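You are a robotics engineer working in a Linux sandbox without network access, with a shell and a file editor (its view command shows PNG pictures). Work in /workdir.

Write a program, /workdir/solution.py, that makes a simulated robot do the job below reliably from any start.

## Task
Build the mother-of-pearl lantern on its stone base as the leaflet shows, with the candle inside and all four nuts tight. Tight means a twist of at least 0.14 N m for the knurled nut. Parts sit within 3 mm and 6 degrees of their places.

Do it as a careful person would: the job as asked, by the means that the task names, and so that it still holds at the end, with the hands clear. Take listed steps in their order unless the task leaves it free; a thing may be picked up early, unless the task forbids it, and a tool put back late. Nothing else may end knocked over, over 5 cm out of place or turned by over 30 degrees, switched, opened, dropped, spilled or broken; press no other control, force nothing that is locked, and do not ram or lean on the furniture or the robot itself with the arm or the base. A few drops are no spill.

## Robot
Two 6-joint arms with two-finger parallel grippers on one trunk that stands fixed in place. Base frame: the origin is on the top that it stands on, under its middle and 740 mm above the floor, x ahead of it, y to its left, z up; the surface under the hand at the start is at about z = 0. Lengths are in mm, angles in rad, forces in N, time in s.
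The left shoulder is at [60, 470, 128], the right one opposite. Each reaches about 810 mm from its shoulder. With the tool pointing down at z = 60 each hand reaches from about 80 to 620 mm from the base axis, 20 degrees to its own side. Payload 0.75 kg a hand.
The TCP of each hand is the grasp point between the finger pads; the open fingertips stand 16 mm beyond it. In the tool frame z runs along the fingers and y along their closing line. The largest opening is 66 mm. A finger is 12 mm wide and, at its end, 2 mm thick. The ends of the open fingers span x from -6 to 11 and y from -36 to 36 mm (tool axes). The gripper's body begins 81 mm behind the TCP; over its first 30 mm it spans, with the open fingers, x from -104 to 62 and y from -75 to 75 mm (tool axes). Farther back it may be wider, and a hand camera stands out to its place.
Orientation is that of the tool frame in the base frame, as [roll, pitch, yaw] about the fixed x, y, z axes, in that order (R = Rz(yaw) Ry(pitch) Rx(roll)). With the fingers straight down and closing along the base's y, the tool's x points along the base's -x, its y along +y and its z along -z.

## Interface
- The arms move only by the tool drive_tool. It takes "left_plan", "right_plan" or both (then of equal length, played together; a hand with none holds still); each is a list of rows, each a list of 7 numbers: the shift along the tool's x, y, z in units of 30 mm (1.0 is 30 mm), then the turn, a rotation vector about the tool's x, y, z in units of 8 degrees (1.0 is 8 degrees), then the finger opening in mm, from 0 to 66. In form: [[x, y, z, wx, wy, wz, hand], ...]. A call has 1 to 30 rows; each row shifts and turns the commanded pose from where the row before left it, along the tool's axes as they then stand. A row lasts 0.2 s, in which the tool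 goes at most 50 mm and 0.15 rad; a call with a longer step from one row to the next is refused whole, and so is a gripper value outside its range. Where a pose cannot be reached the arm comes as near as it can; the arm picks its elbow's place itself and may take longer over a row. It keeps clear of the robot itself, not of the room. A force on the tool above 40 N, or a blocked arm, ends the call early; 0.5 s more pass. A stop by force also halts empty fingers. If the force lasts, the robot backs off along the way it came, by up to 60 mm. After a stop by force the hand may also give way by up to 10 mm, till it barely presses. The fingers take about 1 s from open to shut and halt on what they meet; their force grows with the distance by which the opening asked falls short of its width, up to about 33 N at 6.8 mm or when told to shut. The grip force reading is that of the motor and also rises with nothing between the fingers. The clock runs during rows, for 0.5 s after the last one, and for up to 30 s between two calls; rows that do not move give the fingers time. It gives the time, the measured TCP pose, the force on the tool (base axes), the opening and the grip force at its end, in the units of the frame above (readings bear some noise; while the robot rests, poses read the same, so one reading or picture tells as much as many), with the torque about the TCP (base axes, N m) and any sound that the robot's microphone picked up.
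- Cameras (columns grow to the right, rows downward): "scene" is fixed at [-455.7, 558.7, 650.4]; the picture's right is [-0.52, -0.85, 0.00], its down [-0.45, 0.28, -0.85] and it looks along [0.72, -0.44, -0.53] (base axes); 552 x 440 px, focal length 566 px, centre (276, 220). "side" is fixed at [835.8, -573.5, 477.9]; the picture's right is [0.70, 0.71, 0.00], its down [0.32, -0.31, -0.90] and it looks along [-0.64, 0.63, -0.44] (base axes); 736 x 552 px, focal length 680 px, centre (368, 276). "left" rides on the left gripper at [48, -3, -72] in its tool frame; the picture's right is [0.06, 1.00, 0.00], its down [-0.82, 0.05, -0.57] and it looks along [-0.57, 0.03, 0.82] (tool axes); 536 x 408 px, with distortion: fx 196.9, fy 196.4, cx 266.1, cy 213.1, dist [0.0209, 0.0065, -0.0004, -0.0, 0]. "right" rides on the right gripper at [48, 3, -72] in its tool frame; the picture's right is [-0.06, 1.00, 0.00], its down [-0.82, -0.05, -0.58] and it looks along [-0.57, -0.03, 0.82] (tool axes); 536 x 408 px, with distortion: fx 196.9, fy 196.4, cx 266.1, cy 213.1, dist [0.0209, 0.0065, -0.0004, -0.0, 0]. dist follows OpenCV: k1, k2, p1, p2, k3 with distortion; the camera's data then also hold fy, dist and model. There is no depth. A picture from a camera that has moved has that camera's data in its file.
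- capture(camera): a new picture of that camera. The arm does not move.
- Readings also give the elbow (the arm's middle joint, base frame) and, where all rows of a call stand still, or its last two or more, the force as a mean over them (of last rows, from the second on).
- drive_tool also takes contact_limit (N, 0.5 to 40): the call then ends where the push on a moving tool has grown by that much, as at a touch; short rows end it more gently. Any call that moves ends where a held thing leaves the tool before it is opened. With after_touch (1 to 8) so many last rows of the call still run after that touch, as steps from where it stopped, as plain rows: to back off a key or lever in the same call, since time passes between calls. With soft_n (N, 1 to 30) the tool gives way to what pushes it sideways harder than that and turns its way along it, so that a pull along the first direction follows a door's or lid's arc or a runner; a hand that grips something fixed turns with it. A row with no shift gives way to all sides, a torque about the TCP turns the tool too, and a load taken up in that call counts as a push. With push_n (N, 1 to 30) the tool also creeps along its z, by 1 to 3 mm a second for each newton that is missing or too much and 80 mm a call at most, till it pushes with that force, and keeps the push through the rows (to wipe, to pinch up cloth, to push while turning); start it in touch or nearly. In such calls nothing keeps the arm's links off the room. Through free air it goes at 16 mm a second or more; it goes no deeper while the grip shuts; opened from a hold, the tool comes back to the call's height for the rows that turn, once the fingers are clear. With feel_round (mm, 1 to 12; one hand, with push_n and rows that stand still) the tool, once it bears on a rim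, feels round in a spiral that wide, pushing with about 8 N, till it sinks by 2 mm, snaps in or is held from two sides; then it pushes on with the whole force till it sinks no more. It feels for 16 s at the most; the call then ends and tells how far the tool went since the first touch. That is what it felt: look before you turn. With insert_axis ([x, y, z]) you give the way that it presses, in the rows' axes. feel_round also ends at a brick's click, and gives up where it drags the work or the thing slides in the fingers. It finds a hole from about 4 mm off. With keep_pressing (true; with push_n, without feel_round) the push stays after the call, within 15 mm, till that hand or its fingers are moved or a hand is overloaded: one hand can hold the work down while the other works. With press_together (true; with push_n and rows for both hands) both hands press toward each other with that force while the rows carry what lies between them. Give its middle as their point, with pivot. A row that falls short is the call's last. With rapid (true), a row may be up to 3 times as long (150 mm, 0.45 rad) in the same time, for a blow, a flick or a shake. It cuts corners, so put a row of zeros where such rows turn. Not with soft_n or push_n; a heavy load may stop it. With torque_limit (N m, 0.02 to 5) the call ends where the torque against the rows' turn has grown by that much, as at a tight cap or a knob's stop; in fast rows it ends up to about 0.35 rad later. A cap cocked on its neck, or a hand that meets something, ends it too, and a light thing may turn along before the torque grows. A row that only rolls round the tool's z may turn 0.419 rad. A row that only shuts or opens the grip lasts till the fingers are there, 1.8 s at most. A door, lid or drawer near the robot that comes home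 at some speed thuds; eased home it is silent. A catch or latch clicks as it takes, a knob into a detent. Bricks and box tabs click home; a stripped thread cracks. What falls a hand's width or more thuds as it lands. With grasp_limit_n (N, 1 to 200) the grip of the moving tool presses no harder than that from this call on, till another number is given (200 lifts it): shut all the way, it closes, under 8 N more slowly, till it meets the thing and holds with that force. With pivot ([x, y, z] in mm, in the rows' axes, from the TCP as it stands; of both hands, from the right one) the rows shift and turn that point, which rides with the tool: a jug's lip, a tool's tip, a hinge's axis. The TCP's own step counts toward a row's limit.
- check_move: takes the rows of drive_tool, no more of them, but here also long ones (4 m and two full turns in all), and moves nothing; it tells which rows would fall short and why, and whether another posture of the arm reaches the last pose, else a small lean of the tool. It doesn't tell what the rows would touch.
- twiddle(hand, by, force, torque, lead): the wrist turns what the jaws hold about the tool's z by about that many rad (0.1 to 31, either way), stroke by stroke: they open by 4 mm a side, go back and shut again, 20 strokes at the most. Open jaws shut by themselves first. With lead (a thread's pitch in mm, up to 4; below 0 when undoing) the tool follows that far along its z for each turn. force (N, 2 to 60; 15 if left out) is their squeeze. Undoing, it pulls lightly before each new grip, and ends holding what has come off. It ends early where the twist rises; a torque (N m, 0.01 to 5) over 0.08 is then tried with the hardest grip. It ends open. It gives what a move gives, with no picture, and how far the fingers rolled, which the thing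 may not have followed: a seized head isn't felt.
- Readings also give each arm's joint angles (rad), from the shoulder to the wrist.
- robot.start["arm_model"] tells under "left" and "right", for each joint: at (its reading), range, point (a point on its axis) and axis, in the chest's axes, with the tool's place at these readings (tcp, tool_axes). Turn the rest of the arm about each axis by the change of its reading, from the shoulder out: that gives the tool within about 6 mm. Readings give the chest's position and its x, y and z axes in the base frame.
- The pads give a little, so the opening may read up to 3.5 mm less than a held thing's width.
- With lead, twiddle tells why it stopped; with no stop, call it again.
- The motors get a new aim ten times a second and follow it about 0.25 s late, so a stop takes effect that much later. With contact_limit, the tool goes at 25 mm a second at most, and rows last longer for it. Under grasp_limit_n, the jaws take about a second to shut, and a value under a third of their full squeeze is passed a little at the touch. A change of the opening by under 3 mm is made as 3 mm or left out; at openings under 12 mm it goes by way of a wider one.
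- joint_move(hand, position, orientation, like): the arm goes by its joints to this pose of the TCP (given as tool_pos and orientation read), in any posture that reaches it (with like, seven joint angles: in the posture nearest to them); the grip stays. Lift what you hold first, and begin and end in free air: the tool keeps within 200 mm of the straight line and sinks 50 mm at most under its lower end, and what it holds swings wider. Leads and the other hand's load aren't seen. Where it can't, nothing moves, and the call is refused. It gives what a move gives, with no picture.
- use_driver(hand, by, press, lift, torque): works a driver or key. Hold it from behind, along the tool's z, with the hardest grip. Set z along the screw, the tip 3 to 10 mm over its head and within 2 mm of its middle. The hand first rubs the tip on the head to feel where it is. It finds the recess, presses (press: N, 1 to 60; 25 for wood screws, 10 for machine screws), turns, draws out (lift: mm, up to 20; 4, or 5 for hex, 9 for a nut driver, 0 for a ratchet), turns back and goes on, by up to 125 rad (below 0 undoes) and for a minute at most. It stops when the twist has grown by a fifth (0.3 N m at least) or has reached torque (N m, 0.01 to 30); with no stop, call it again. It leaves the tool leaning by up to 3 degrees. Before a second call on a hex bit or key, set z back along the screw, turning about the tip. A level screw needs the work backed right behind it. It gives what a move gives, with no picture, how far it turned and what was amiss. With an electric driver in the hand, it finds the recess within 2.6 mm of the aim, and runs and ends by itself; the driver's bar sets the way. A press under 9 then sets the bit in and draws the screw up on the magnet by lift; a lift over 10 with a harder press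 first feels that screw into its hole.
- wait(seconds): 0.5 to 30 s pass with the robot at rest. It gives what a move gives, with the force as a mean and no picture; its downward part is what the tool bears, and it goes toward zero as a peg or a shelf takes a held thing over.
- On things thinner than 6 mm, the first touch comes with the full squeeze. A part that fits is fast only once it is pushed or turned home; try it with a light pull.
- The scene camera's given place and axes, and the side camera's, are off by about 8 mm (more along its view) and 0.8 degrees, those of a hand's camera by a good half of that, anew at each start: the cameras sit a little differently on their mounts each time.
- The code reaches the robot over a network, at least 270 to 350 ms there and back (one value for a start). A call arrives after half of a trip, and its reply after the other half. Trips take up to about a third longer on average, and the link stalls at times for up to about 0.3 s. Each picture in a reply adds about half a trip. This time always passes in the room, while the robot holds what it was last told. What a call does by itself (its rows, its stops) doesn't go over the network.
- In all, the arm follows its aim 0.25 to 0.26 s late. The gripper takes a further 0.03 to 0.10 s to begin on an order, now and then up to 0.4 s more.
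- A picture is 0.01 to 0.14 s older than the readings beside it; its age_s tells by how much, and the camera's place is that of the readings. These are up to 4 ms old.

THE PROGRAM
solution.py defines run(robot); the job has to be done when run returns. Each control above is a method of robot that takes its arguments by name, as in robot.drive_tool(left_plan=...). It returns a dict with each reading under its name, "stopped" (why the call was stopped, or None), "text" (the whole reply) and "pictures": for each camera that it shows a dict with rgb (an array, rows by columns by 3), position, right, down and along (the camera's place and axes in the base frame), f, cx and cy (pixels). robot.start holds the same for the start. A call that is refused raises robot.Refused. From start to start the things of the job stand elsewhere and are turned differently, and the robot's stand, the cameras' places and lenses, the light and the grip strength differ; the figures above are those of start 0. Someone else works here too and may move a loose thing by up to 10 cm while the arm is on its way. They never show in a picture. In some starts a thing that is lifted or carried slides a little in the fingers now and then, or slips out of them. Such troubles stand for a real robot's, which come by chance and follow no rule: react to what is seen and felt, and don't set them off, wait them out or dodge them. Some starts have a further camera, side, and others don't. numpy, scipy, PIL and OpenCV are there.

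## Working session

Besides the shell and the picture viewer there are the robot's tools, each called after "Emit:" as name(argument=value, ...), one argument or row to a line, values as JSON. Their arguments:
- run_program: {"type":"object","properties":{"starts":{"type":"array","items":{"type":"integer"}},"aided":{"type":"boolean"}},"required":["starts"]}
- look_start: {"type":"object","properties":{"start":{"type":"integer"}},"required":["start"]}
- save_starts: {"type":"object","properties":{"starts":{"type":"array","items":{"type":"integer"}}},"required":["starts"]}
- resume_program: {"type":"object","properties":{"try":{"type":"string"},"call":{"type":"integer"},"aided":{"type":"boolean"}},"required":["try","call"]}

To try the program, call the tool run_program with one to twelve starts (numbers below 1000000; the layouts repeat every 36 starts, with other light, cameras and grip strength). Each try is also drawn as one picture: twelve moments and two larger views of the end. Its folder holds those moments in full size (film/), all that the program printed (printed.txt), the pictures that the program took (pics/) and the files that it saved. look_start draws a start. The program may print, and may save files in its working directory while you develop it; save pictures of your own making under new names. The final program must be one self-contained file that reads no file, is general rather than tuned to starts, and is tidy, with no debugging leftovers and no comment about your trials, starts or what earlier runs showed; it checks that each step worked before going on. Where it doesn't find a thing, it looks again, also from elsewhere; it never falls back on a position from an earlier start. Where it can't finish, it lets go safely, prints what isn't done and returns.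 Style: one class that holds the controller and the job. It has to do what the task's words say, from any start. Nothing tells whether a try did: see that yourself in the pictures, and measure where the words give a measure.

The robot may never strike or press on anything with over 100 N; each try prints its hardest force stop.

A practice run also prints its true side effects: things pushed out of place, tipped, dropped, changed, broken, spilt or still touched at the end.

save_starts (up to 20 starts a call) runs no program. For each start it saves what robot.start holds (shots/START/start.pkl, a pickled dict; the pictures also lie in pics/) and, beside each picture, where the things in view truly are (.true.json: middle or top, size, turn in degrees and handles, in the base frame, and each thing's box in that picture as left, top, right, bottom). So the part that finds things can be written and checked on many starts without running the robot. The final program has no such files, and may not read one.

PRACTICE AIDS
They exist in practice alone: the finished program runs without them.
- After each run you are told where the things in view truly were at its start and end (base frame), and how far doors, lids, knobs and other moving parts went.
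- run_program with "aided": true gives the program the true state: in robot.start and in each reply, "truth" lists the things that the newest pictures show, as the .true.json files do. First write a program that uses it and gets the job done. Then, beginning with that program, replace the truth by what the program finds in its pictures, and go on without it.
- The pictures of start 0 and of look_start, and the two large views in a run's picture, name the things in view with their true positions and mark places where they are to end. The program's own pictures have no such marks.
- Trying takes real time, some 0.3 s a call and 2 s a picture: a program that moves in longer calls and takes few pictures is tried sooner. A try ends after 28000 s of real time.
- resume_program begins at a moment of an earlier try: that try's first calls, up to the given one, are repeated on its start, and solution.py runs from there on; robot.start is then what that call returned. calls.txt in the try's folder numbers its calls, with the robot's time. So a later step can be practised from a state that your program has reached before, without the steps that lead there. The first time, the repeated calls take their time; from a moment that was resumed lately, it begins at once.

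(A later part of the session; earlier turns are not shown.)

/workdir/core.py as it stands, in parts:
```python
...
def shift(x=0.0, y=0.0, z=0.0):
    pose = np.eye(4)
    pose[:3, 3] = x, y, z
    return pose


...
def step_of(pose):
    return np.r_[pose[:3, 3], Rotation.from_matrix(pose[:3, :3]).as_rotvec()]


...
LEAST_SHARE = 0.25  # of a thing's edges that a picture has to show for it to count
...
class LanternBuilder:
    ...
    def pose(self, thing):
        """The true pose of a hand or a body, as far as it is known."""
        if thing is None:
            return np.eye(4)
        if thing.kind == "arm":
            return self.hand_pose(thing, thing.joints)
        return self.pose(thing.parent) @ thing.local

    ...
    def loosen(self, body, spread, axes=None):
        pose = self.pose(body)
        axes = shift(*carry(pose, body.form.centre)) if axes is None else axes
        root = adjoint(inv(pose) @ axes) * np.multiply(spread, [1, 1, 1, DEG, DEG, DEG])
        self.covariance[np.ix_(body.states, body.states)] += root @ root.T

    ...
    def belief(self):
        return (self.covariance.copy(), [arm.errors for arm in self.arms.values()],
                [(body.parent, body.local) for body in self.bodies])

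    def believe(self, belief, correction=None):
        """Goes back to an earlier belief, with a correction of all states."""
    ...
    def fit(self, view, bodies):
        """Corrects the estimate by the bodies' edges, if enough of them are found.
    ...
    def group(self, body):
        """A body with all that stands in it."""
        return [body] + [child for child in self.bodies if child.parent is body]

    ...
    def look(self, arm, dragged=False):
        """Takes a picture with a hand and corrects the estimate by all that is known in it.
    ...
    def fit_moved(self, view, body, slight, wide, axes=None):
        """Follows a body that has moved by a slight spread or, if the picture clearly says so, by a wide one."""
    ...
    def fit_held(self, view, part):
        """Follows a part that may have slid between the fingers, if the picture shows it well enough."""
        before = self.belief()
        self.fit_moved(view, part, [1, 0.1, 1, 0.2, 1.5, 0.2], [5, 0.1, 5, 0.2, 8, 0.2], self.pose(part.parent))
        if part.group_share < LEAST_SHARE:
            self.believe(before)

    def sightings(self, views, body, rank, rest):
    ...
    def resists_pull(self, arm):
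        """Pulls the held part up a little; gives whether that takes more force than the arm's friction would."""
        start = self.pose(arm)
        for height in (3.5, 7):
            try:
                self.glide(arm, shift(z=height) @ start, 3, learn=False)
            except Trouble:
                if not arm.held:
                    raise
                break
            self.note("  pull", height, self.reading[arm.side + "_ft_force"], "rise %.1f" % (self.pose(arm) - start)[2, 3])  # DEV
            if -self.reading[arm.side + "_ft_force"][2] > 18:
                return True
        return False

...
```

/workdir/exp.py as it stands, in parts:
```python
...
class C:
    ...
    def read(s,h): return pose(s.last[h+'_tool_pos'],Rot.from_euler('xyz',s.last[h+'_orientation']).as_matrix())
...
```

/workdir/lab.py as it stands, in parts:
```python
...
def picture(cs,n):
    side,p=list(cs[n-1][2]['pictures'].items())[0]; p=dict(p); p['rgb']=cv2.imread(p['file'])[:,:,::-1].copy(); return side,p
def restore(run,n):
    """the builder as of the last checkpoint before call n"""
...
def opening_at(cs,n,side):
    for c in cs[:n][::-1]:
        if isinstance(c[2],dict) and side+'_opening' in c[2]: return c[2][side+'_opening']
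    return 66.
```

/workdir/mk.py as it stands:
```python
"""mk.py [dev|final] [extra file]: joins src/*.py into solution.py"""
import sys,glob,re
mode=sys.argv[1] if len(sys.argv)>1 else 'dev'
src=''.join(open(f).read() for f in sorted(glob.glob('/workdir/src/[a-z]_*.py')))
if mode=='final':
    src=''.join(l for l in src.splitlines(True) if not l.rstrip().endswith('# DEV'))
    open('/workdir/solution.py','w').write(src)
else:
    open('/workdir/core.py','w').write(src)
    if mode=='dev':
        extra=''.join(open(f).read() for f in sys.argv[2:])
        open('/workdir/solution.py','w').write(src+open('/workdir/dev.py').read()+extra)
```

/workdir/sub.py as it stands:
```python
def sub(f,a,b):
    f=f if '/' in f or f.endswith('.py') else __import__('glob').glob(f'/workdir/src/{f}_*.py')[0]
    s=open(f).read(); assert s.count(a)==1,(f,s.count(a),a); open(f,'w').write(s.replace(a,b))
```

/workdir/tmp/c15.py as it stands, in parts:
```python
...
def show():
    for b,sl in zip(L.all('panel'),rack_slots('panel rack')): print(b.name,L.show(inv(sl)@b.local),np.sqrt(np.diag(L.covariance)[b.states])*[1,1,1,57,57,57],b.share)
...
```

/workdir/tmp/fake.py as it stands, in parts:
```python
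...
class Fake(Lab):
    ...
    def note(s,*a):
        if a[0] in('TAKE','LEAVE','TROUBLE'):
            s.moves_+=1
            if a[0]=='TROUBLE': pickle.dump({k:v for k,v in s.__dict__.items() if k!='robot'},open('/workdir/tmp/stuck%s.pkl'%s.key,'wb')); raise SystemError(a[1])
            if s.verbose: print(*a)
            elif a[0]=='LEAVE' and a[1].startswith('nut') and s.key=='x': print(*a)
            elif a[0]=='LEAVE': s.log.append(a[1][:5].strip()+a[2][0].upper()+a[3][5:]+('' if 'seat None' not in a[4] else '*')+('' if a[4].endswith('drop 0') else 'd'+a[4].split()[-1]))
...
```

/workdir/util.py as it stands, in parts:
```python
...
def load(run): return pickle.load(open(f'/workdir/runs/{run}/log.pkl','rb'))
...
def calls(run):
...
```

```bash
cd /workdir && cat > tmp/pulls2.py <<'E'
import re,glob,numpy as np
rows=[]
for d in sorted(glob.glob('runs/03[68]_start*')):
    L=open(d+'/printed.txt').read().splitlines(); cur=[]; pre=None
    for i,l in enumerate(L):
        m=re.match(r'\s*(\d+)\s+roll [-\d.]+ -> [-\d.]+ [\d.]+ \[(.*)\] twist',l)
        if m and not cur: pre=np.array(eval(m.group(2)))
        m=re.match(r'\s*(\d+)\s+pull ([\d.]+) \[(.*)\] rise ([-\d.]+)',l)
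        if m: cur.append((np.array(eval(m.group(3))),float(m.group(4))))
        if 'STOP stopped' in l and 'force' in l and cur: cur.append(None)
        m=re.match(r'\s*(\d+)\s+pulled \(([-\d. ]+)\|',l)
        if m:
            nxt=[x for x in L[i+1:i+4] if 'roll' not in x][0]
            rows.append((d[5:],int(m.group(1)),pre,cur,list(map(float,m.group(2).split())),' left ' in nxt)); cur=[]
print(len(rows))
def f(c): return 'STOP' if c is None else 'Fz %5.1f H %4.1f r %3.1f'%(c[0][2],np.hypot(*c[0][:2]),c[1])
one=[r for r in rows if len(r[3])==1 and r[5]]
print('one stage, accepted',len(one))
for r in rows:
    if len(r[3])!=1 or not r[5]: print(r[0][:3]+r[0][9:],r[1],'pre Fz %5.1f H %4.1f |'%(r[2][2],np.hypot(*r[2][:2])),' | '.join(map(f,r[3])),'| z %.1f'%r[4][2],'ok' if r[5] else 'LOOSE')
E
python tmp/pulls2.py; grep -n "def glide" -B1 -A42 src/f_motion.py; grep -n "def relax" -A12 src/f_motion.py
```

```text
107
one stage, accepted 24
036258 820 pre Fz -13.8 H  5.3 | Fz  -9.3 H 19.9 r -1.0 | Fz -23.5 H 14.4 r 1.5 | z 6.4 ok
036258 922 pre Fz  -5.0 H  6.3 | Fz -14.8 H 28.3 r -0.9 | Fz -21.6 H 17.4 r 2.1 | z 3.6 ok
036259 672 pre Fz   1.0 H  9.1 | Fz -10.2 H 21.6 r 0.3 | Fz -22.0 H 13.4 r 1.2 | z 4.2 ok
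036259 776 pre Fz   3.2 H  3.2 | Fz  -9.0 H 16.0 r -0.3 | Fz -23.1 H 15.1 r 1.8 | z 3.8 ok
036259 969 pre Fz  -6.3 H  5.0 | Fz -12.7 H 23.9 r 0.1 | Fz -23.6 H 22.2 r 1.4 | z 5.4 ok
036260 673 pre Fz   9.9 H  3.1 | Fz  -8.9 H 19.6 r 0.0 | Fz -23.3 H 12.9 r 0.7 | z 5.7 ok
036260 966 pre Fz -21.0 H 25.7 | Fz  -9.2 H 21.7 r -1.1 | Fz -11.6 H 21.2 r 0.4 | z 6.1 ok
036260 1093 pre Fz   5.8 H  2.3 | Fz -12.3 H 29.5 r 0.5 | Fz  12.2 H 21.1 r -0.3 | z 5.1 ok
036261 916 pre Fz  -7.5 H  2.2 | Fz  -8.1 H 23.7 r -0.5 | Fz -23.0 H 20.9 r 3.2 | z 5.6 ok
036261 1180 pre Fz   7.7 H  1.4 | Fz -10.3 H 23.2 r -0.0 | Fz -20.7 H  9.2 r 2.7 | z 4.4 ok
036261 1269 pre Fz   9.9 H 27.3 | Fz  -9.7 H 27.1 r 3.7 | Fz  -8.7 H 26.0 r 5.6 | z 15.0 LOOSE
036261 1281 pre Fz   8.8 H 29.1 | Fz  -9.3 H 30.1 r 1.2 | Fz  -9.9 H 27.9 r 5.8 | z 13.7 LOOSE
036261 1297 pre Fz  -4.9 H 22.8 | Fz  -6.5 H 26.7 r 0.1 | Fz -22.1 H 18.1 r 2.6 | z 1.3 ok
036262 712 pre Fz   4.6 H 19.7 | Fz  -8.3 H  0.7 r 3.7 | Fz  -6.7 H 18.4 r 5.6 | z 13.5 LOOSE
036262 724 pre Fz   4.2 H  4.6 | Fz  -4.1 H  9.7 r -0.3 | Fz -22.9 H 13.6 r 1.6 | z 2.5 ok
036262 830 pre Fz -10.2 H  5.2 | Fz -12.5 H 30.5 r -1.0 | Fz -15.0 H  2.6 r 0.5 | z 5.3 ok
036262 950 pre Fz   2.8 H 19.9 | Fz -11.8 H 25.7 r 0.6 | Fz  -6.2 H 16.3 r -0.8 | z 5.5 ok
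036263 716 pre Fz   8.7 H  2.4 | Fz -11.8 H  8.2 r 0.0 | Fz -22.9 H  9.1 r 1.2 | z 5.6 ok
036263 813 pre Fz   3.2 H  4.4 | Fz  -9.2 H 22.2 r 0.3 | Fz -19.5 H 12.9 r 1.8 | z 5.2 ok
036263 922 pre Fz   9.0 H  1.6 | Fz -10.8 H 20.0 r -0.1 | Fz -17.0 H  1.6 r 1.1 | z 5.3 ok
036263 1012 pre Fz   1.0 H  9.3 | Fz -10.0 H 26.9 r 2.2 | Fz -10.1 H 26.2 r 4.1 | z 14.6 LOOSE
036263 1024 pre Fz  -3.4 H  9.5 | Fz -10.9 H 25.9 r -0.6 | Fz -25.3 H 21.8 r 2.1 | z 6.1 ok
036264 686 pre Fz   8.1 H  1.3 | Fz -16.1 H  1.2 r 0.4 | Fz -23.2 H 13.8 r 1.3 | z 5.0 ok
036264 808 pre Fz -11.1 H  4.2 | Fz -13.5 H 23.8 r 0.5 | Fz -16.1 H 27.9 r 0.2 | z 5.2 ok
036264 920 pre Fz  11.9 H  5.2 | Fz -11.5 H 20.3 r -0.3 | Fz -24.2 H 19.2 r 1.2 | z 7.2 ok
036266 708 pre Fz   2.5 H  5.0 | Fz -10.3 H 19.0 r 0.4 | Fz -23.9 H 16.7 r 2.0 | z 4.9 ok
036266 929 pre Fz  12.4 H  6.4 | Fz -10.5 H 19.0 r 0.4 | Fz -16.2 H  2.1 r 0.8 | z 6.2 ok
036266 1068 pre Fz  -7.3 H  8.3 | Fz -11.1 H 29.0 r 0.4 | Fz -19.2 H 11.8 r 1.6 | z 4.6 ok
036267 689 pre Fz  -6.9 H  2.4 | Fz -11.7 H 29.5 r 0.2 | Fz -24.6 H 22.4 r 4.5 | z 7.1 ok
036267 780 pre Fz  10.3 H  1.8 | Fz -10.4 H 19.7 r -0.7 | Fz -24.5 H 18.6 r 2.0 | z 4.8 ok
036267 993 pre Fz  -8.6 H  4.9 | Fz -10.2 H 29.5 r -0.7 | Fz -20.0 H 14.5 r 1.9 | z 6.6 ok
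036268 670 pre Fz   7.8 H  1.1 | Fz  -9.3 H 23.9 r 0.6 | Fz -23.1 H 15.8 r 0.2 | z 5.4 ok
036268 874 pre Fz  -2.4 H 11.0 | Fz -16.2 H 29.7 r -0.2 | STOP | z 6.0 ok
036268 1019 pre Fz -12.0 H  9.4 | Fz -12.2 H 33.3 r -0.3 | Fz -20.7 H 15.8 r -0.2 | z 5.9 ok
036269 850 pre Fz -10.1 H  8.0 | Fz -10.1 H 23.8 r 0.4 | Fz -13.4 H 25.1 r 0.4 | z 5.5 ok
036269 992 pre Fz   3.4 H 16.4 | Fz  -8.3 H 23.3 r 1.0 | Fz  -2.4 H  8.0 r 3.8 | z 11.8 LOOSE
036269 1006 pre Fz -14.8 H 14.6 | Fz -11.8 H 27.3 r -0.8 | Fz -24.4 H 21.1 r 1.4 | z 5.5 ok
038270 655 pre Fz  13.6 H 10.2 | Fz -10.9 H 19.6 r 0.1 | Fz -20.0 H 10.4 r -0.3 | z 6.1 ok
038270 774 pre Fz  14.2 H  8.7 | Fz  -9.9 H 16.3 r -0.3 | Fz -20.6 H 11.0 r 0.3 | z 5.5 ok
038270 1032 pre Fz  -8.6 H  1.7 | Fz -12.2 H 24.8 r 0.2 | Fz -23.0 H 22.3 r 1.9 | z 5.7 ok
038271 689 pre Fz   2.8 H  6.7 | Fz  -5.2 H 11.2 r 0.4 | Fz -18.4 H  9.3 r 0.7 | z 5.0 ok
038271 883 pre Fz  -5.7 H  3.7 | Fz -11.2 H 26.6 r 1.1 | Fz -13.7 H 28.8 r 0.6 | z 5.9 ok
038271 975 pre Fz   6.8 H  5.0 | Fz  -9.9 H 19.7 r -0.6 | Fz -18.7 H  9.1 r 0.8 | z 4.6 ok
038272 629 pre Fz -12.3 H  6.5 | Fz  -6.3 H 19.1 r -0.6 | Fz -22.8 H 19.6 r 5.6 | z 9.6 LOOSE
038272 643 pre Fz  -7.9 H  1.3 | Fz   3.4 H  5.7 r 0.0 | Fz -15.0 H 26.9 r -0.0 | z 5.3 ok
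038272 917 pre Fz  -8.2 H  3.8 | Fz  -6.4 H 16.1 r 0.6 | Fz -17.5 H 27.4 r 0.4 | z 5.8 ok
038272 1077 pre Fz  -7.4 H  0.5 | Fz -14.2 H 26.8 r -0.9 | STOP | z 8.4 ok
038273 669 pre Fz   1.7 H  6.7 | Fz  -9.7 H 21.8 r 0.1 | Fz -23.6 H 14.2 r 0.3 | z 4.7 ok
038273 801 pre Fz  -0.2 H 11.5 | Fz  -8.6 H 19.1 r -0.2 | Fz -25.3 H 17.8 r 1.9 | z 4.9 ok
038273 961 pre Fz   3.1 H 16.4 | Fz  -7.2 H 17.4 r 0.3 | Fz -13.4 H 29.3 r 1.0 | z 6.0 ok
038273 1188 pre Fz -17.4 H 18.0 | Fz -10.6 H 32.5 r 0.9 | STOP | z 5.0 ok
038274 715 pre Fz  17.0 H 13.7 | Fz -12.2 H 28.6 r -0.4 | STOP | z 5.1 ok
038274 863 pre Fz   0.0 H  9.3 | Fz -12.8 H 21.4 r 0.3 | Fz -24.9 H 21.0 r 3.0 | z 6.8 ok
038274 1065 pre Fz  -7.0 H 26.7 | Fz  -6.6 H 19.9 r 0.0 | Fz  -8.5 H  1.7 r 8.7 | z 13.3 LOOSE
038274 1077 pre Fz   6.0 H 19.7 | Fz   0.1 H  3.1 r 1.3 | Fz  -9.4 H  3.1 r 8.3 | z 15.0 LOOSE
038274 1095 pre Fz  -5.0 H 18.1 | Fz -12.0 H 29.9 r 0.7 | STOP | z 5.9 ok
038275 794 pre Fz   1.1 H 13.5 | Fz  -9.1 H 26.9 r 2.2 | Fz   4.9 H 25.4 r 8.0 | z 14.6 LOOSE
038275 810 pre Fz   5.0 H 18.1 | Fz -10.2 H 26.6 r -0.2 | Fz -25.5 H 24.9 r 3.1 | z 7.9 ok
038275 1131 pre Fz   2.8 H 17.1 | Fz -11.1 H 27.4 r -0.2 | Fz -11.6 H 26.2 r 0.1 | z 6.4 ok
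038276 739 pre Fz   8.7 H  2.5 | Fz -12.0 H 24.9 r 0.3 | Fz -25.8 H 16.5 r 2.0 | z 5.3 ok
038276 845 pre Fz -12.6 H  9.5 | Fz  -5.1 H 17.8 r -0.4 | STOP | z 5.9 ok
038276 979 pre Fz  -2.7 H  4.6 | Fz -12.9 H 30.9 r -0.7 | STOP | z 6.8 ok
038277 767 pre Fz   6.5 H  4.7 | Fz -13.4 H 23.8 r -0.1 | Fz -20.9 H 13.0 r 2.6 | z 7.5 ok
038277 859 pre Fz   4.0 H  8.4 | Fz -13.0 H 20.7 r -0.5 | Fz -25.2 H 15.9 r 1.6 | z 6.8 ok
038277 948 pre Fz  -2.8 H  1.3 | Fz  -9.7 H 26.6 r 3.6 | Fz  -0.4 H 13.3 r 5.2 | z 14.8 LOOSE
038277 964 pre Fz   9.8 H 23.7 | Fz  -8.4 H 23.4 r 3.1 | Fz  -9.6 H 23.7 r 5.4 | z 13.5 LOOSE
038277 976 pre Fz   3.8 H 15.1 | Fz  -9.5 H 25.5 r 4.4 | Fz  -9.1 H 22.5 r 6.7 | z 14.7 LOOSE
038277 1009 pre Fz  -0.3 H  5.0 | Fz  -8.8 H 26.0 r 3.1 | Fz  -2.1 H 11.4 r 8.7 | z 20.1 LOOSE
038277 1021 pre Fz  -0.3 H  5.9 | Fz  -7.8 H 20.1 r 2.4 | Fz  -9.8 H 25.8 r 6.2 | z 14.9 LOOSE
038277 1033 pre Fz  -2.2 H  4.1 | Fz -10.7 H 26.6 r 3.4 | Fz -11.3 H 27.9 r 7.4 | z 16.3 LOOSE
038277 1072 pre Fz  10.6 H  3.5 | Fz -12.6 H 27.7 r 0.5 | Fz -16.2 H 29.3 r 0.6 | z 6.0 ok
038278 650 pre Fz  11.1 H  4.0 | Fz -13.7 H 17.5 r 0.1 | Fz -22.5 H 11.6 r 1.9 | z 6.7 ok
038278 990 pre Fz  -0.1 H 15.8 | Fz -12.4 H 28.3 r -0.0 | Fz -19.0 H 14.1 r 3.7 | z 8.9 ok
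038278 1148 pre Fz   8.2 H  1.0 | Fz  -7.3 H 17.7 r 0.6 | Fz -18.9 H  7.2 r 1.2 | z 5.4 ok
038279 828 pre Fz   4.0 H 24.2 | Fz -11.7 H 29.9 r 0.4 | Fz -24.3 H 18.6 r 0.5 | z 6.6 ok
038279 946 pre Fz  -0.8 H 14.3 | Fz  -6.2 H 19.3 r 0.0 | Fz -16.0 H 31.6 r 0.2 | z 6.8 ok
038280 666 pre Fz   4.3 H  3.5 | Fz -11.3 H 21.5 r -0.2 | Fz -20.5 H 10.0 r 0.4 | z 4.6 ok
038280 818 pre Fz  -4.0 H 10.2 | Fz -15.1 H  9.8 r 2.1 | Fz -14.2 H 29.2 r -0.2 | z 5.9 ok
038280 1028 pre Fz  -6.7 H  3.0 | Fz -14.3 H 29.9 r -0.6 | Fz -17.9 H 32.3 r -0.6 | z 6.2 ok
038281 643 pre Fz   4.6 H  5.8 | Fz  -9.9 H 19.2 r 0.0 | Fz -20.6 H 15.2 r 2.7 | z 8.1 ok
038281 820 pre Fz  11.4 H  6.4 | Fz -11.1 H 23.5 r 0.2 | Fz -25.1 H 14.5 r 3.5 | z 7.3 ok
038281 1027 pre Fz   9.1 H 28.2 | Fz -13.3 H 30.4 r 0.1 | Fz -15.9 H 30.2 r -0.1 | z 5.7 ok
038281 1188 pre Fz   4.6 H  3.3 | Fz  -6.7 H 18.7 r 0.4 | Fz -15.6 H 29.9 r -0.1 | z 5.8 ok
92-
93:    def glide(self, arm, tool, stride=10, learn=True, again=False):
94-        """Moves the hand straight to a pose, slowing toward its end; a further try makes up for the last one's miss."""
95-        arm.beyond = again * np.clip(arm.beyond + 0.6 * (arm.goal - arm.joints), -0.01, 0.01)
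96-        arm.goal, start = self.joints_to(arm, tool), self.pose(arm)
97-        step = step_of(inv(start) @ tool)
98-        count = int(1.5 * max(norm(step[:3]), 220 * norm(step[3:])) / stride) + 2
99-        shares = np.sin(np.arange(1, count + 1) / count * np.pi / 2)
100-        path = [self.joints_to(arm, start @ motion(share * step)) + share * arm.beyond for share in shares]
101-        self.follow(arm, path, learn=learn)
102-
103-    def wiggle(self, arm, tool, radius, twist):
104-        """Presses toward a pose while circling about it, wider and then narrower."""
105-        angles = np.arange(1, 29) * 2 * np.pi / 7
106-        sizes = np.sin(np.pi * (angles / angles[-1]) ** 1.4)
107-        changes = [shift(size * radius * np.cos(angle), size * radius * np.sin(angle))
108-                   @ spin(2, size * twist * np.sin(0.7 * angle)) for size, angle in zip(sizes, angles)]
109-        centre = shift(*tool[:3, 3])
110-        self.follow(arm, [self.joints_to(arm, centre @ change @ inv(centre) @ tool) for change in changes], learn=False)
111-
112-    def obstacles(self, but=None, extra=()):
113-        room = [(FIXTURES, shift()), (WALL, shift(y=self.middle + self.middle_doubt))]
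114-        if self.base.local is None and self.base.last is not None:
115-            room.append((FINISHED, self.base.last))
116-        return pack(room + [(body.form, self.pose(body)) for body in self.known() + list(extra) if body is not but])
117-
118-    def hand(self, arm, openings, part=None):
119-        bodies = [finger for opening in openings for finger in self.fingers(arm, opening)] + [part]
120-        return pack([(PALM, shift())] + [(body.form, body.local) for body in bodies if body])
121-
122-    def leeway(self, arm, joints, hand, enough):
123-        """How far the elbow keeps from the house, and the hand from where the robot guards the feet of its arms."""
124-        frames = chain(arm.side, joints)
125-        elbow = carry(frames[2], ELBOW_SHAPE.corners)[:, 1].min() - self.middle - self.middle_doubt - HOUSE - 12
126-        return clearance(hand, frames[6], GUARD_PACK, min(elbow, enough))
127-
128-    def detours(self, arm, goal):
129-        """The corners of ways to some joint angles, each with the lack of room that will do for it.
130-
131-        They go ever higher, then step aside as well, and at last are left to chance.
132-        """
133-        ends, rises = (arm.joints, goal), sorted(itertools.product((0, 40, 90, 150, 220), repeat=2), key=sum)
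134-        for aside, heights in itertools.product(((0, 0), (120, 0), (0, 90), (-80, 0)), rises):
135-            first, last = (raised(arm.side, end, height) for end, height in zip(ends, heights))
79:    def relax(self, arm):
80-        """Takes the lead for friction off the command, so that the arm rests without strain."""
81-        arm.way = np.zeros(6)
82-        self.follow(arm, [arm.joints], learn=False)
83-
84-    def set_grip(self, arm, opening):
85-        arm.grip = float(opening)
86-        self.order("drive_tool", arm, **{arm.side + "_plan": [[0.0] * 6 + [arm.grip]] * 2})
87-
88-    def joints_to(self, arm, tool):
89-        """The joint readings at which the hand truly has a pose."""
90-        joints = joints_for(arm.side, tool)
91-        return joints - self.joint_errors(arm, joints - self.joint_errors(arm, joints))
```

```bash
cd /workdir && cp -r src tmp/src_038_keep 2>/dev/null; python - <<'E'
from sub import sub
sub('e','''        """Follows a part that may have slid between the fingers, if the picture shows it well enough."""
        before = self.belief()
        self.fit_moved(view, part, [1, 0.1, 1, 0.2, 1.5, 0.2], [5, 0.1, 5, 0.2, 8, 0.2], self.pose(part.parent))
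        if part.group_share < LEAST_SHARE:
            self.believe(before)
''','''        """Follows a part that may have slid between the fingers; a post that fits badly may hang by its very end."""
        before, hand, wide = self.belief(), self.pose(part.parent), [5, 0.1, 5, 0.2, 8, 0.2]
        self.fit_moved(view, part, [1, 0.1, 1, 0.2, 1.5, 0.2], wide, hand)
        share, near = part.share, self.belief() if part.group_share >= LEAST_SHARE else before
        if part.kind == "post" and part.group_share < 0.42:
            self.believe(before)
            part.local = shift(z=15) @ part.local
            self.loosen(part, wide, hand)
            if (self.fit(view, [part]) or 0) > max(1.35 * part.group_share, 0.45):
                self.note("far slide", part.group_share, part.share)  # DEV
                return
        part.share = share
        self.believe(near)
''')
sub('h','for height in (3.5, 7):','for height in (3.5, 5.5, 7.5):')
E
python mk.py core && cat > tmp/held2.py <<'E'
import sys; sys.path.insert(0,'/workdir')
from lab import *
class R:
    def __init__(s,cs,n): s.cs=cs; s.n0=n; s.calls=[]
    def capture(s,camera):
        side,p=picture(s.cs,s.n0); return {'pictures':{side:p}}
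cnt=low=0
for d in sorted(glob.glob('/workdir/runs/%s_start*'%sys.argv[1])):
    run=d.split('/')[-1]; st,cs=calls(run)
    cks=[int(f[-8:-4]) for f in sorted(glob.glob(d+'/ck*.pkl'))]
    for a,b in zip(cks,cks[1:]):
        dd=pickle.load(open(d+'/ck%04d.pkl'%a,'rb'))
        arms=[x for x in dd['arms'].values() if x.held and x.held.kind=='post']
        if not arms: continue
        L=restore(run,a+1); arm=L.arms[arms[0].side]; part=arm.held
        for n in range(a,b+1):
            if cs[n-1][0]!='capture' or cs[n-1][1]['camera']!=arm.side: continue
            arm.opening=opening_at(cs,n,arm.side)
            if arm.opening>part.width+3: break
            L.robot=R(cs,n); l0=part.local; arm.travelled=[]
            L.look(arm); cnt+=1; low+=part.group_share<0.42
            mv=norm(step_of(part.local@inv(l0))[:3])
            if mv>7: print(run,n,'moved',L.show(part.local@inv(l0)),'%.2f %.2f'%(part.group_share,part.share or 0),flush=True)
print(cnt,low)
E
(timeout 550 python tmp/held2.py '03[35]' > tmp/h2a.txt 2>&1 &) ; timeout 550 python tmp/held2.py '03[68]' > tmp/h2b.txt 2>&1; sleep 5; cat tmp/h2a.txt tmp/h2b.txt
```

```text
035_start251 166 moved (5.2 -0.1 11.5 | 0.0 -1.4 0.1) 0.65 0.65
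690 102
036_start267 251 moved (4.5 -0.0 6.7 | 0.0 0.2 0.0) 0.62 0.62
 181 far slide 0.3729748192545872 0.6337364799735342
038_start270 181 moved (4.8 -0.2 25.1 | 0.0 0.7 0.2) 0.37 0.63
 184 far slide 0.2851951952181671 0.6012563309202441
038_start270 184 moved (6.7 -0.1 26.2 | -0.1 2.6 -0.0) 0.29 0.60
 189 far slide 0.33097519319009844 0.551185119207304
038_start270 189 moved (7.0 -0.1 21.6 | -0.1 2.9 0.1) 0.33 0.55
 192 far slide 0.3599525682227504 0.576115947606258
038_start270 192 moved (9.5 -0.0 23.0 | -0.2 2.7 0.1) 0.36 0.58
 199 far slide 0.39615106734754646 0.5621863313553067
038_start270 199 moved (14.7 -0.1 17.5 | -0.2 -1.9 -0.3) 0.40 0.56
038_start270 228 moved (7.9 0.1 2.9 | -0.8 -20.1 -0.1) 0.26 0.26
762 134
```

```bash
cd /workdir && python mk.py final && wc solution.py && awk 'length>120' solution.py | wc -l && grep -n "DEV\|self\.note(\|pickle\|open(" solution.py; sed -n 1,330p solution.py
```

```text
  1903  12354 101061 solution.py
0
"""Builds the mother-of-pearl lantern with two soft arms and their hand cameras.

One Kalman filter holds the errors of both arms and the poses of all things.
It is fed by matching the edges of simple solid models in the hand pictures.
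Grasps are planned against the same models, and a part that one arm cannot
take all the way is set down for the other. Units are mm, rad, N and s.
"""
import itertools
from types import SimpleNamespace as Record

import cv2
import numpy as np
from numpy.linalg import inv, norm
from scipy.spatial import ConvexHull
from scipy.spatial.transform import Rotation

DEG = np.pi / 180


# ---------------------------------------------------------------- poses

def shift(x=0.0, y=0.0, z=0.0):
    pose = np.eye(4)
    pose[:3, 3] = x, y, z
    return pose


def spin(axis, angle):
    """A turn about the axis x (0), y (1) or z (2)."""
    i, j = (axis + 1) % 3, (axis + 2) % 3
    pose = np.eye(4)
    pose[i, i] = pose[j, j] = np.cos(angle)
    pose[j, i], pose[i, j] = np.sin(angle), -np.sin(angle)
    return pose


def motion(step):
    """The pose for a shift and a rotation vector."""
    pose = shift(*step[:3])
    pose[:3, :3] = cv2.Rodrigues(np.array(step[3:], float))[0]
    return pose


def step_of(pose):
    return np.r_[pose[:3, 3], Rotation.from_matrix(pose[:3, :3]).as_rotvec()]


def carry(pose, points):
    return np.asarray(points, float) @ pose[:3, :3].T + pose[:3, 3]


def adjoint(pose):
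    """Takes a small motion in the pose's own axes to the outer axes."""
    turn = pose[:3, :3]
    return np.block([[turn, np.cross(pose[:3, 3], turn.T).T], [np.zeros((3, 3)), turn]])


# ---------------------------------------------------------------- arms

SHOULDERS = {"left": np.array([60.0, 470.0, 128.0]), "right": np.array([60.0, -470.0, 128.0])}
JOINT_SIGNS = {"left": np.array([-1, 1, 1, -1, 1, -1]), "right": np.ones(6)}
CAMERA_MOUNTS = {"left": motion([47.9, -3.0, -71.1, -0.4908, -0.4618, 1.4584]),
                 "right": motion([47.9, 2.8, -72.1, -0.4692, -0.4986, 1.5752])}
UPPER_ARM, ELBOW_BEND = np.hypot(60, 300), np.arctan2(60, 300)
FOREARM, HAND = 300.0, 199.8
JOINT_AXES = (2, 1, 1, 2, 1, 2)
LINKS = (shift(), shift(60, 0, 300), shift(z=FOREARM), shift(), shift(), shift(z=HAND))
JOINT_LOW = np.array([-2.9, -1.5, 0.42, -2.0, 0.35, -2.95])
JOINT_HIGH = np.array([2.9, 1.15, 2.85, 2.0, 2.12, 2.95])
ROW_UNITS = np.array([30, 30, 30, 8 * DEG, 8 * DEG, 8 * DEG])

# How far a joint's command has to lead it: a constant, a part per kg m of load, and the same two toward its travel.
LEADS = np.array([[0, 0, 2.5, 0], [-4.8, -24.6, 7.8, 13.9], [-4, 0, 8, 0],
                  [0, 0, 3.5, 0], [0, -60, 3.5, 0], [0, 0, 2.5, 0]]) * 1e-3
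LEAD_SPREAD = np.diag([3e-3, 4e-3, 2e-3, 3e-3])


def chain(side, joints):
    """The frames of the six joints and, last, of the tool."""
    frames, pose = [], shift(*SHOULDERS[side])
    for axis, angle, link in zip(JOINT_AXES, joints, LINKS):
        frames.append(pose)
        pose = pose @ spin(axis, angle) @ link
    return frames + [pose]


def joints_for(side, tool, least_bend=0.0):
    """Joint angles for a tool pose; out of reach, the elbow comes out with its least bend."""
    wrist = tool[:3, 3] - HAND * tool[:3, 2] - SHOULDERS[side]
    cosine = (wrist @ wrist - UPPER_ARM ** 2 - FOREARM ** 2) / (2 * UPPER_ARM * FOREARM)
    bend = np.arccos(np.clip(cosine, -1, np.cos(least_bend)))
    waist = np.arctan2(wrist[1], wrist[0])
    shoulder = (np.arctan2(norm(wrist[:2]), wrist[2]) - ELBOW_BEND
                - np.arctan2(FOREARM * np.sin(bend), UPPER_ARM + FOREARM * np.cos(bend)))
    rest = (spin(2, waist) @ spin(1, shoulder + bend + ELBOW_BEND))[:3, :3].T @ tool[:3, :3]
    return np.array([waist, shoulder, bend + ELBOW_BEND, np.arctan2(rest[1, 2], rest[0, 2]),
                     np.arccos(np.clip(rest[2, 2], -1, 1)), np.arctan2(rest[2, 1], -rest[2, 0])])


def room_to_limits(joints):
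    return np.minimum(joints - JOINT_LOW, JOINT_HIGH - joints)


def joint_twists(frames):
    """The motion of the tool per radian of each joint, one column a joint."""
    axes = np.array([frame[:3, axis] for frame, axis in zip(frames, JOINT_AXES)])
    return np.hstack([np.cross([frame[:3, 3] for frame in frames[:6]], axes), axes]).T


def gravity_load(frames):
    """The arm's own weight about each joint, in kg m."""
    elbow, wrist, tool = frames[2][:3, 3], frames[4][:3, 3], frames[6]
    masses = np.array([1.0, 0.6, 0.3, 0.7])
    centres = np.array([elbow, (elbow + wrist) / 2, wrist, tool[:3, 3] - 110 * tool[:3, 2]])
    twists = joint_twists(frames)
    rise = twists[2][:, None] + np.outer(twists[3], centres[:, 1]) - np.outer(twists[4], centres[:, 0])
    beyond = np.arange(4) >= np.array([0, 0, 1, 2, 3, 3])[:, None]
    return -(rise * beyond) @ masses / 1000


def lead_terms(side, joints, way):
    load = gravity_load(chain(side, joints))
    return np.c_[np.ones(6), load, way, way * abs(load)]


def raised(side, joints, rise, inward=0, ahead=0):
    """Joint angles that lift the tool, draw it in or put it ahead; where the reach ends, it is drawn in further."""
    change = shift(ahead - inward * np.cos(joints[0]), -inward * np.sin(joints[0]), rise)
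    lifted = joints_for(side, change @ chain(side, joints)[6], JOINT_LOW[2] - ELBOW_BEND)
    return np.clip(lifted, JOINT_LOW, JOINT_HIGH) if rise or inward or ahead else joints


def stride_between(side, first, second):
    """The length of a move in mm; a turn counts as the way of a point 220 mm from its axis."""
    step = step_of(inv(chain(side, first)[6]) @ chain(side, second)[6])
    return max(norm(step[:3]), 220 * norm(step[3:]), 150 * abs(second - first).max())


def outward_pose(side, reach, azimuth, height, tilt, roll):
    """A tool pose about a shoulder; the angles (degrees) count toward the other arm."""
    mirror = 1 if side == "right" else -1
    return (shift(*SHOULDERS[side][:2]) @ spin(2, mirror * azimuth * DEG) @ shift(reach, 0, height)
            @ spin(1, np.pi - tilt * DEG) @ spin(2, mirror * roll * DEG))


# Outward poses: from where a hand looks over the table, and where it waits.
SURVEY = [(440, 62, 280, 0, 0), (250, 100, 270, -10, 45), (330, 50, 270, -10, 0), (330, 50, 270, -10, -45),
          (450, 30, 270, 15, 0), (400, 0, 270, 0, 45), (330, 0, 270, -10, 45), (200, -5, 270, -10, 0)]
PARKED = (220, 0, 280, -5, 0)

# ---------------------------------------------------------------- shapes

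# Each material's range of warmth (log of red over blue), redness (the share of
# it that lies between red and green) and light (log, against the table).
ANY, DARK, EBONY, WOOD, PINE, BRASS, WAX, SHELL, INLAY, PAPER, PRINT, TABLE = range(12)
COLOURS = {
    DARK: ((-0.25, 0.17), (-9.0, 9.0), (-4.0, -0.50)),
    EBONY: ((0.12, 0.90), (0.36, 1.20), (-4.0, -0.42)),
    WOOD: ((0.47, 1.50), (0.41, 0.64), (-1.3, 0.40)),
    PINE: ((0.21, 0.55), (0.22, 0.46), (-0.9, 0.50)),
    BRASS: ((0.48, 4.00), (0.11, 0.37), (-1.5, 0.65)),
    WAX: ((0.22, 1.15), (-0.15, 0.19), (-0.7, 0.80)),
    SHELL: ((-0.14, 0.42), (-9.0, 9.0), (-0.75, 0.85)),
    INLAY: ((0.38, 1.30), (0.39, 0.64), (-1.7, 0.05)),
    PAPER: ((0.00, 0.26), (-9.0, 9.0), (-0.75, 0.40)),
    PRINT: ((-0.10, 1.30), (-9.0, 9.0), (-3.0, -0.70)),
    TABLE: ((-0.40, 0.20), (-9.0, 9.0), (-1.1, 0.50)),
}


def rectangle(length, width, x=0.0, y=0.0):
    return np.array([[-1, -1], [1, -1], [1, 1], [-1, 1]]) * [length / 2, width / 2] + [x, y]


def circle(radius, x=0.0, y=0.0, count=24):
    angles = np.arange(count) * 2 * np.pi / count
    return radius * np.c_[np.cos(angles), np.sin(angles)] + [x, y]


def level(outline, z):
    return np.c_[outline, np.full(len(outline), z)]


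def lines(starts, ends):
    return [("edges", pair) for pair in np.stack([starts, ends], 1).astype(float)]


def loop(outline, z):
    return lines(level(outline, z), np.roll(level(outline, z), -1, 0))


def ring(radius, z, x=0.0, y=0.0):
    count = 24 if radius > 8 else 10
    return loop(circle(radius / np.cos(np.pi / count), x, y, count), z)


def solid(corners, material):
    """A convex body, with points along its rims."""
    corners = np.array(corners, float)
    planes = ConvexHull(corners).equations
    planes = planes[np.unique(planes.round(4) + 0.0, axis=0, return_index=True)[1]]
    touching = abs(corners @ planes[:, :3].T + planes[:, 3]) < 1e-3
    rims = [np.linspace(corners[i], corners[j], int(norm(corners[i] - corners[j]) / 5) + 2)
            for i, j in itertools.combinations(range(len(corners)), 2) if (touching[i] & touching[j]).sum() > 1]
    centre = corners.mean(0)
    return [("solids", Record(corners=corners, planes=planes, material=material, centre=centre,
                              radius=norm(corners - centre, axis=1).max(),
                              rim=np.unique(np.vstack(rims).round(2), axis=0)))]


def prism(outline, bottom, top, material):
    return solid(np.vstack([level(outline, bottom), level(outline, top)]), material)


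def block(outline, bottom, top, material):
    """A prism with all its edges."""
    return (prism(outline, bottom, top, material) + loop(outline, bottom) + loop(outline, top)
            + lines(level(outline, bottom), level(outline, top)))


def lathe(profile, material, x=0.0, y=0.0):
    """A convex turned part, from (radius, height) pairs."""
    count = 12 if max(profile)[0] > 5 else 6
    return (solid(np.vstack([level(circle(r, x, y, count), z) for r, z in profile]), material)
            + [("cones", (x, y, *low, *high)) for low, high in zip(profile, profile[1:])])


def shape(pieces, bevel=0.0, contrast=1.0):
    """A solid model; a bevel leaves it open by so much where the edges of its faces across y show."""
    parts = {key: [value for kind, value in pieces if kind == key] for key in ("edges", "cones", "solids")}
    corners = np.vstack([piece.corners for piece in parts["solids"]])
    centre = (corners.min(0) + corners.max(0)) / 2
    return Record(edges=np.reshape(parts["edges"], (-1, 2, 3)), cones=parts["cones"], solids=parts["solids"],
                  bevel=bevel, contrast=contrast, corners=corners, centre=centre,
                  radius=norm(corners - centre, axis=1).max())


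def outline_from(form, eye):
    """The edges of a shape, with the silhouettes of its round parts as seen from eye."""
    edges = [form.edges]
    for x, y, r0, z0, r1, z1 in form.cones:
        ratio = (r0 + (r1 - r0) * (eye[2] - z0) / (z1 - z0)) / (np.hypot(eye[0] - x, eye[1] - y) + 1e-6)
        if abs(ratio) < 1:
            for angle in np.arctan2(eye[1] - y, eye[0] - x) + np.arccos(ratio) * np.array([-1, 1]):
                c, s = np.cos(angle), np.sin(angle)
                edges.append([[[x + r0 * c, y + r0 * s, z0], [x + r1 * c, y + r1 * s, z1]]])
    return np.concatenate(edges)


DECK, ROD_TIP, RODS = 35.8, 153.5, rectangle(88, 88)


def base_shape():
    pieces = prism(rectangle(146, 146), 0, 24, DARK) + block(rectangle(124, 124), 24, DECK, WOOD) + ring(23.75, DECK)
    for x, y in RODS:
        pieces += (loop(rectangle(23.3, 23.3, x, y), DECK) + ring(1.8, ROD_TIP, x, y)
                   + lathe([(2.9, DECK), (2.9, ROD_TIP - 1.4), (1.8, ROD_TIP)], BRASS, x, y))
    return shape(pieces)


def post_shape():
    side = level([[10.2, -10.2], [10.2, -3.7], [7, -3.7], [7, 3.7], [10.2, 3.7]], 0)
    grooved = np.vstack([carry(spin(2, k * np.pi / 2), side)[:, :2] for k in range(4)])
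    square = rectangle(22, 22)
    return shape(prism(rectangle(21.6, 21.6), 0, 104, EBONY) + loop(grooved, 104) + ring(3.6, 104)
                 + [edge for k, edge in enumerate(loop(grooved * 1.06, 0)) if k % 5 in (0, 4)]
                 + lines(level(square, 0), level(square, 104)))


def frame_shape():
    pieces = block(rectangle(120, 120), 0, 10, WOOD) + ring(25.7, 10)
    return shape(pieces + [edge for x, y in RODS for edge in ring(3.55, 10, x, y)])


def leaflet_shape():
    """A board that leans back, on its props, with the two dark drawings of its bottom row."""
    def on_board(outline, depth):
        return carry(spin(1, 30 * DEG), np.c_[np.full(len(outline), depth), outline])

    board, drawings = rectangle(421, 301, 0, 155.5), [rectangle(68, 66.5, -125, 52), circle(31, 26, 52, 6)]
    pieces = solid(np.vstack([on_board(board, 0), level(rectangle(190, 421, 100), 0)]), PAPER)
    for outline in drawings:
        pieces += solid(np.vstack([on_board(outline, -0.3), on_board(outline, 0)]), PRINT)
    for outline in (board, drawings[0]):
        pieces += lines(on_board(outline, -0.3), np.roll(on_board(outline, -0.3), -1, 0))
    return shape(pieces)


def finger_shape(sign):
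    outer, inner = [(7.6, 3.2, 16), (17.8, 23.3, -33)], [(-1.1, -0.3, 16), (-20.7, 5.25, -35)]
    blade = outer + inner + [(-1.5, 3.2, 16), (-13, 23.3, -33), (7.6, -0.3, 16), (19, 5.25, -35)]
    knuckle = [(x, y, z) for y, z, xs in ((5.3, -35, (-21, 22)), (23, -33, (-16, 18)), (28, -43, (-22, 24)),
                                          (28, -57, (-24, 26)), (7, -57, (-27, 30)), (6.5, -45, (-27, 30))) for x in xs]
    outer, inner, blade, knuckle = (np.array(points) * [1, sign, 1] for points in (outer, inner, blade, knuckle))
    return shape(solid(blade, DARK) + solid(knuckle, DARK) + prism(rectangle(44, 22, 0, 18 * sign), -77, -57, DARK)
                 + lines([outer[0], inner[0]], [outer.mean(0), inner[1]]))


SHAPES = {
    "base": base_shape(),
    "leaflet": leaflet_shape(),
    "post rack": shape(block(rectangle(50, 220), 0, 12, PINE)
                       + [peg for y in (-81, -27, 27, 81) for peg in prism(circle(3, 0, y, 4), 12, 38, PINE)]),
    "panel rack": shape(block(rectangle(92, 190), 0, 18, PINE)),
    "pane rack": shape(block(rectangle(92, 190), 0, 18, PINE)),
    "post": post_shape(),
    "panel": shape(block(rectangle(72, 3.8), 0, 40, INLAY), 0.3),
    "pane": shape(block(rectangle(71.6, 3.4), 0, 58, SHELL), 0.4, 0.8),
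    "frame": frame_shape(),
    "cup": shape(lathe([(23, 0), (23, 20)], BRASS) + ring(23, 0) + ring(23, 20) + ring(19.1, 20)),
    "candle": shape(lathe([(18, 0), (18, 40)], WAX) + ring(18, 0) + ring(18, 40)),
    "cowl": shape(lathe([(24, 0), (24, 10)], WOOD) + lathe([(36, 10), (36, 12), (7, 30)], WOOD) + ring(36, 11)
                  + lathe([(6, 30), (9.2, 37), (7.6, 47.5), (4.7, 51)], EBONY) + ring(4.7, 51)),
    "nut": shape(lathe([(7, 0), (7, 9.6)], BRASS) + lathe([(11, 9.6), (11, 18.8), (5, 21.6)], BRASS)
                 + ring(7, 0) + ring(11, 9.6) + ring(11, 18.8), contrast=0.6),
}
FINISHED = shape(prism(rectangle(122, 122), 0, 165, ANY))
STAND = shape(prism(rectangle(140, 140), 0, 14, ANY))  # what the frame lies on at first
FINGERS = {sign: finger_shape(sign) for sign in (-1, 1)}
PALM = shape(prism(rectangle(62, 150), -130, -76, DARK) + prism(rectangle(20, 20, 52), -110, -69, DARK)
             + prism(rectangle(70, 42, -69), -135, -88, DARK) + lathe([(35, -230), (35, -130)], DARK))
FOREARM_SHAPE = shape(lathe([(42, -FOREARM - 30), (42, 35)], DARK))
ELBOW_SHAPE = shape(prism(rectangle(110, 100, -30), -25, 25, DARK))

# What each rack holds: the kind of part, the pitch and the height of the part's foot.
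RACKS = {"post rack": ("post", 54, 12), "panel rack": ("panel", 46, 5), "pane rack": ("pane", 46, 5)}
RACK_DEPTH = 13.0

# How a thing is searched for: its telling material and the turns (degrees) to begin with; a round thing has one.
QUARTER, HALF = (0, 22, 45, 68), range(0, 180, 20)
```

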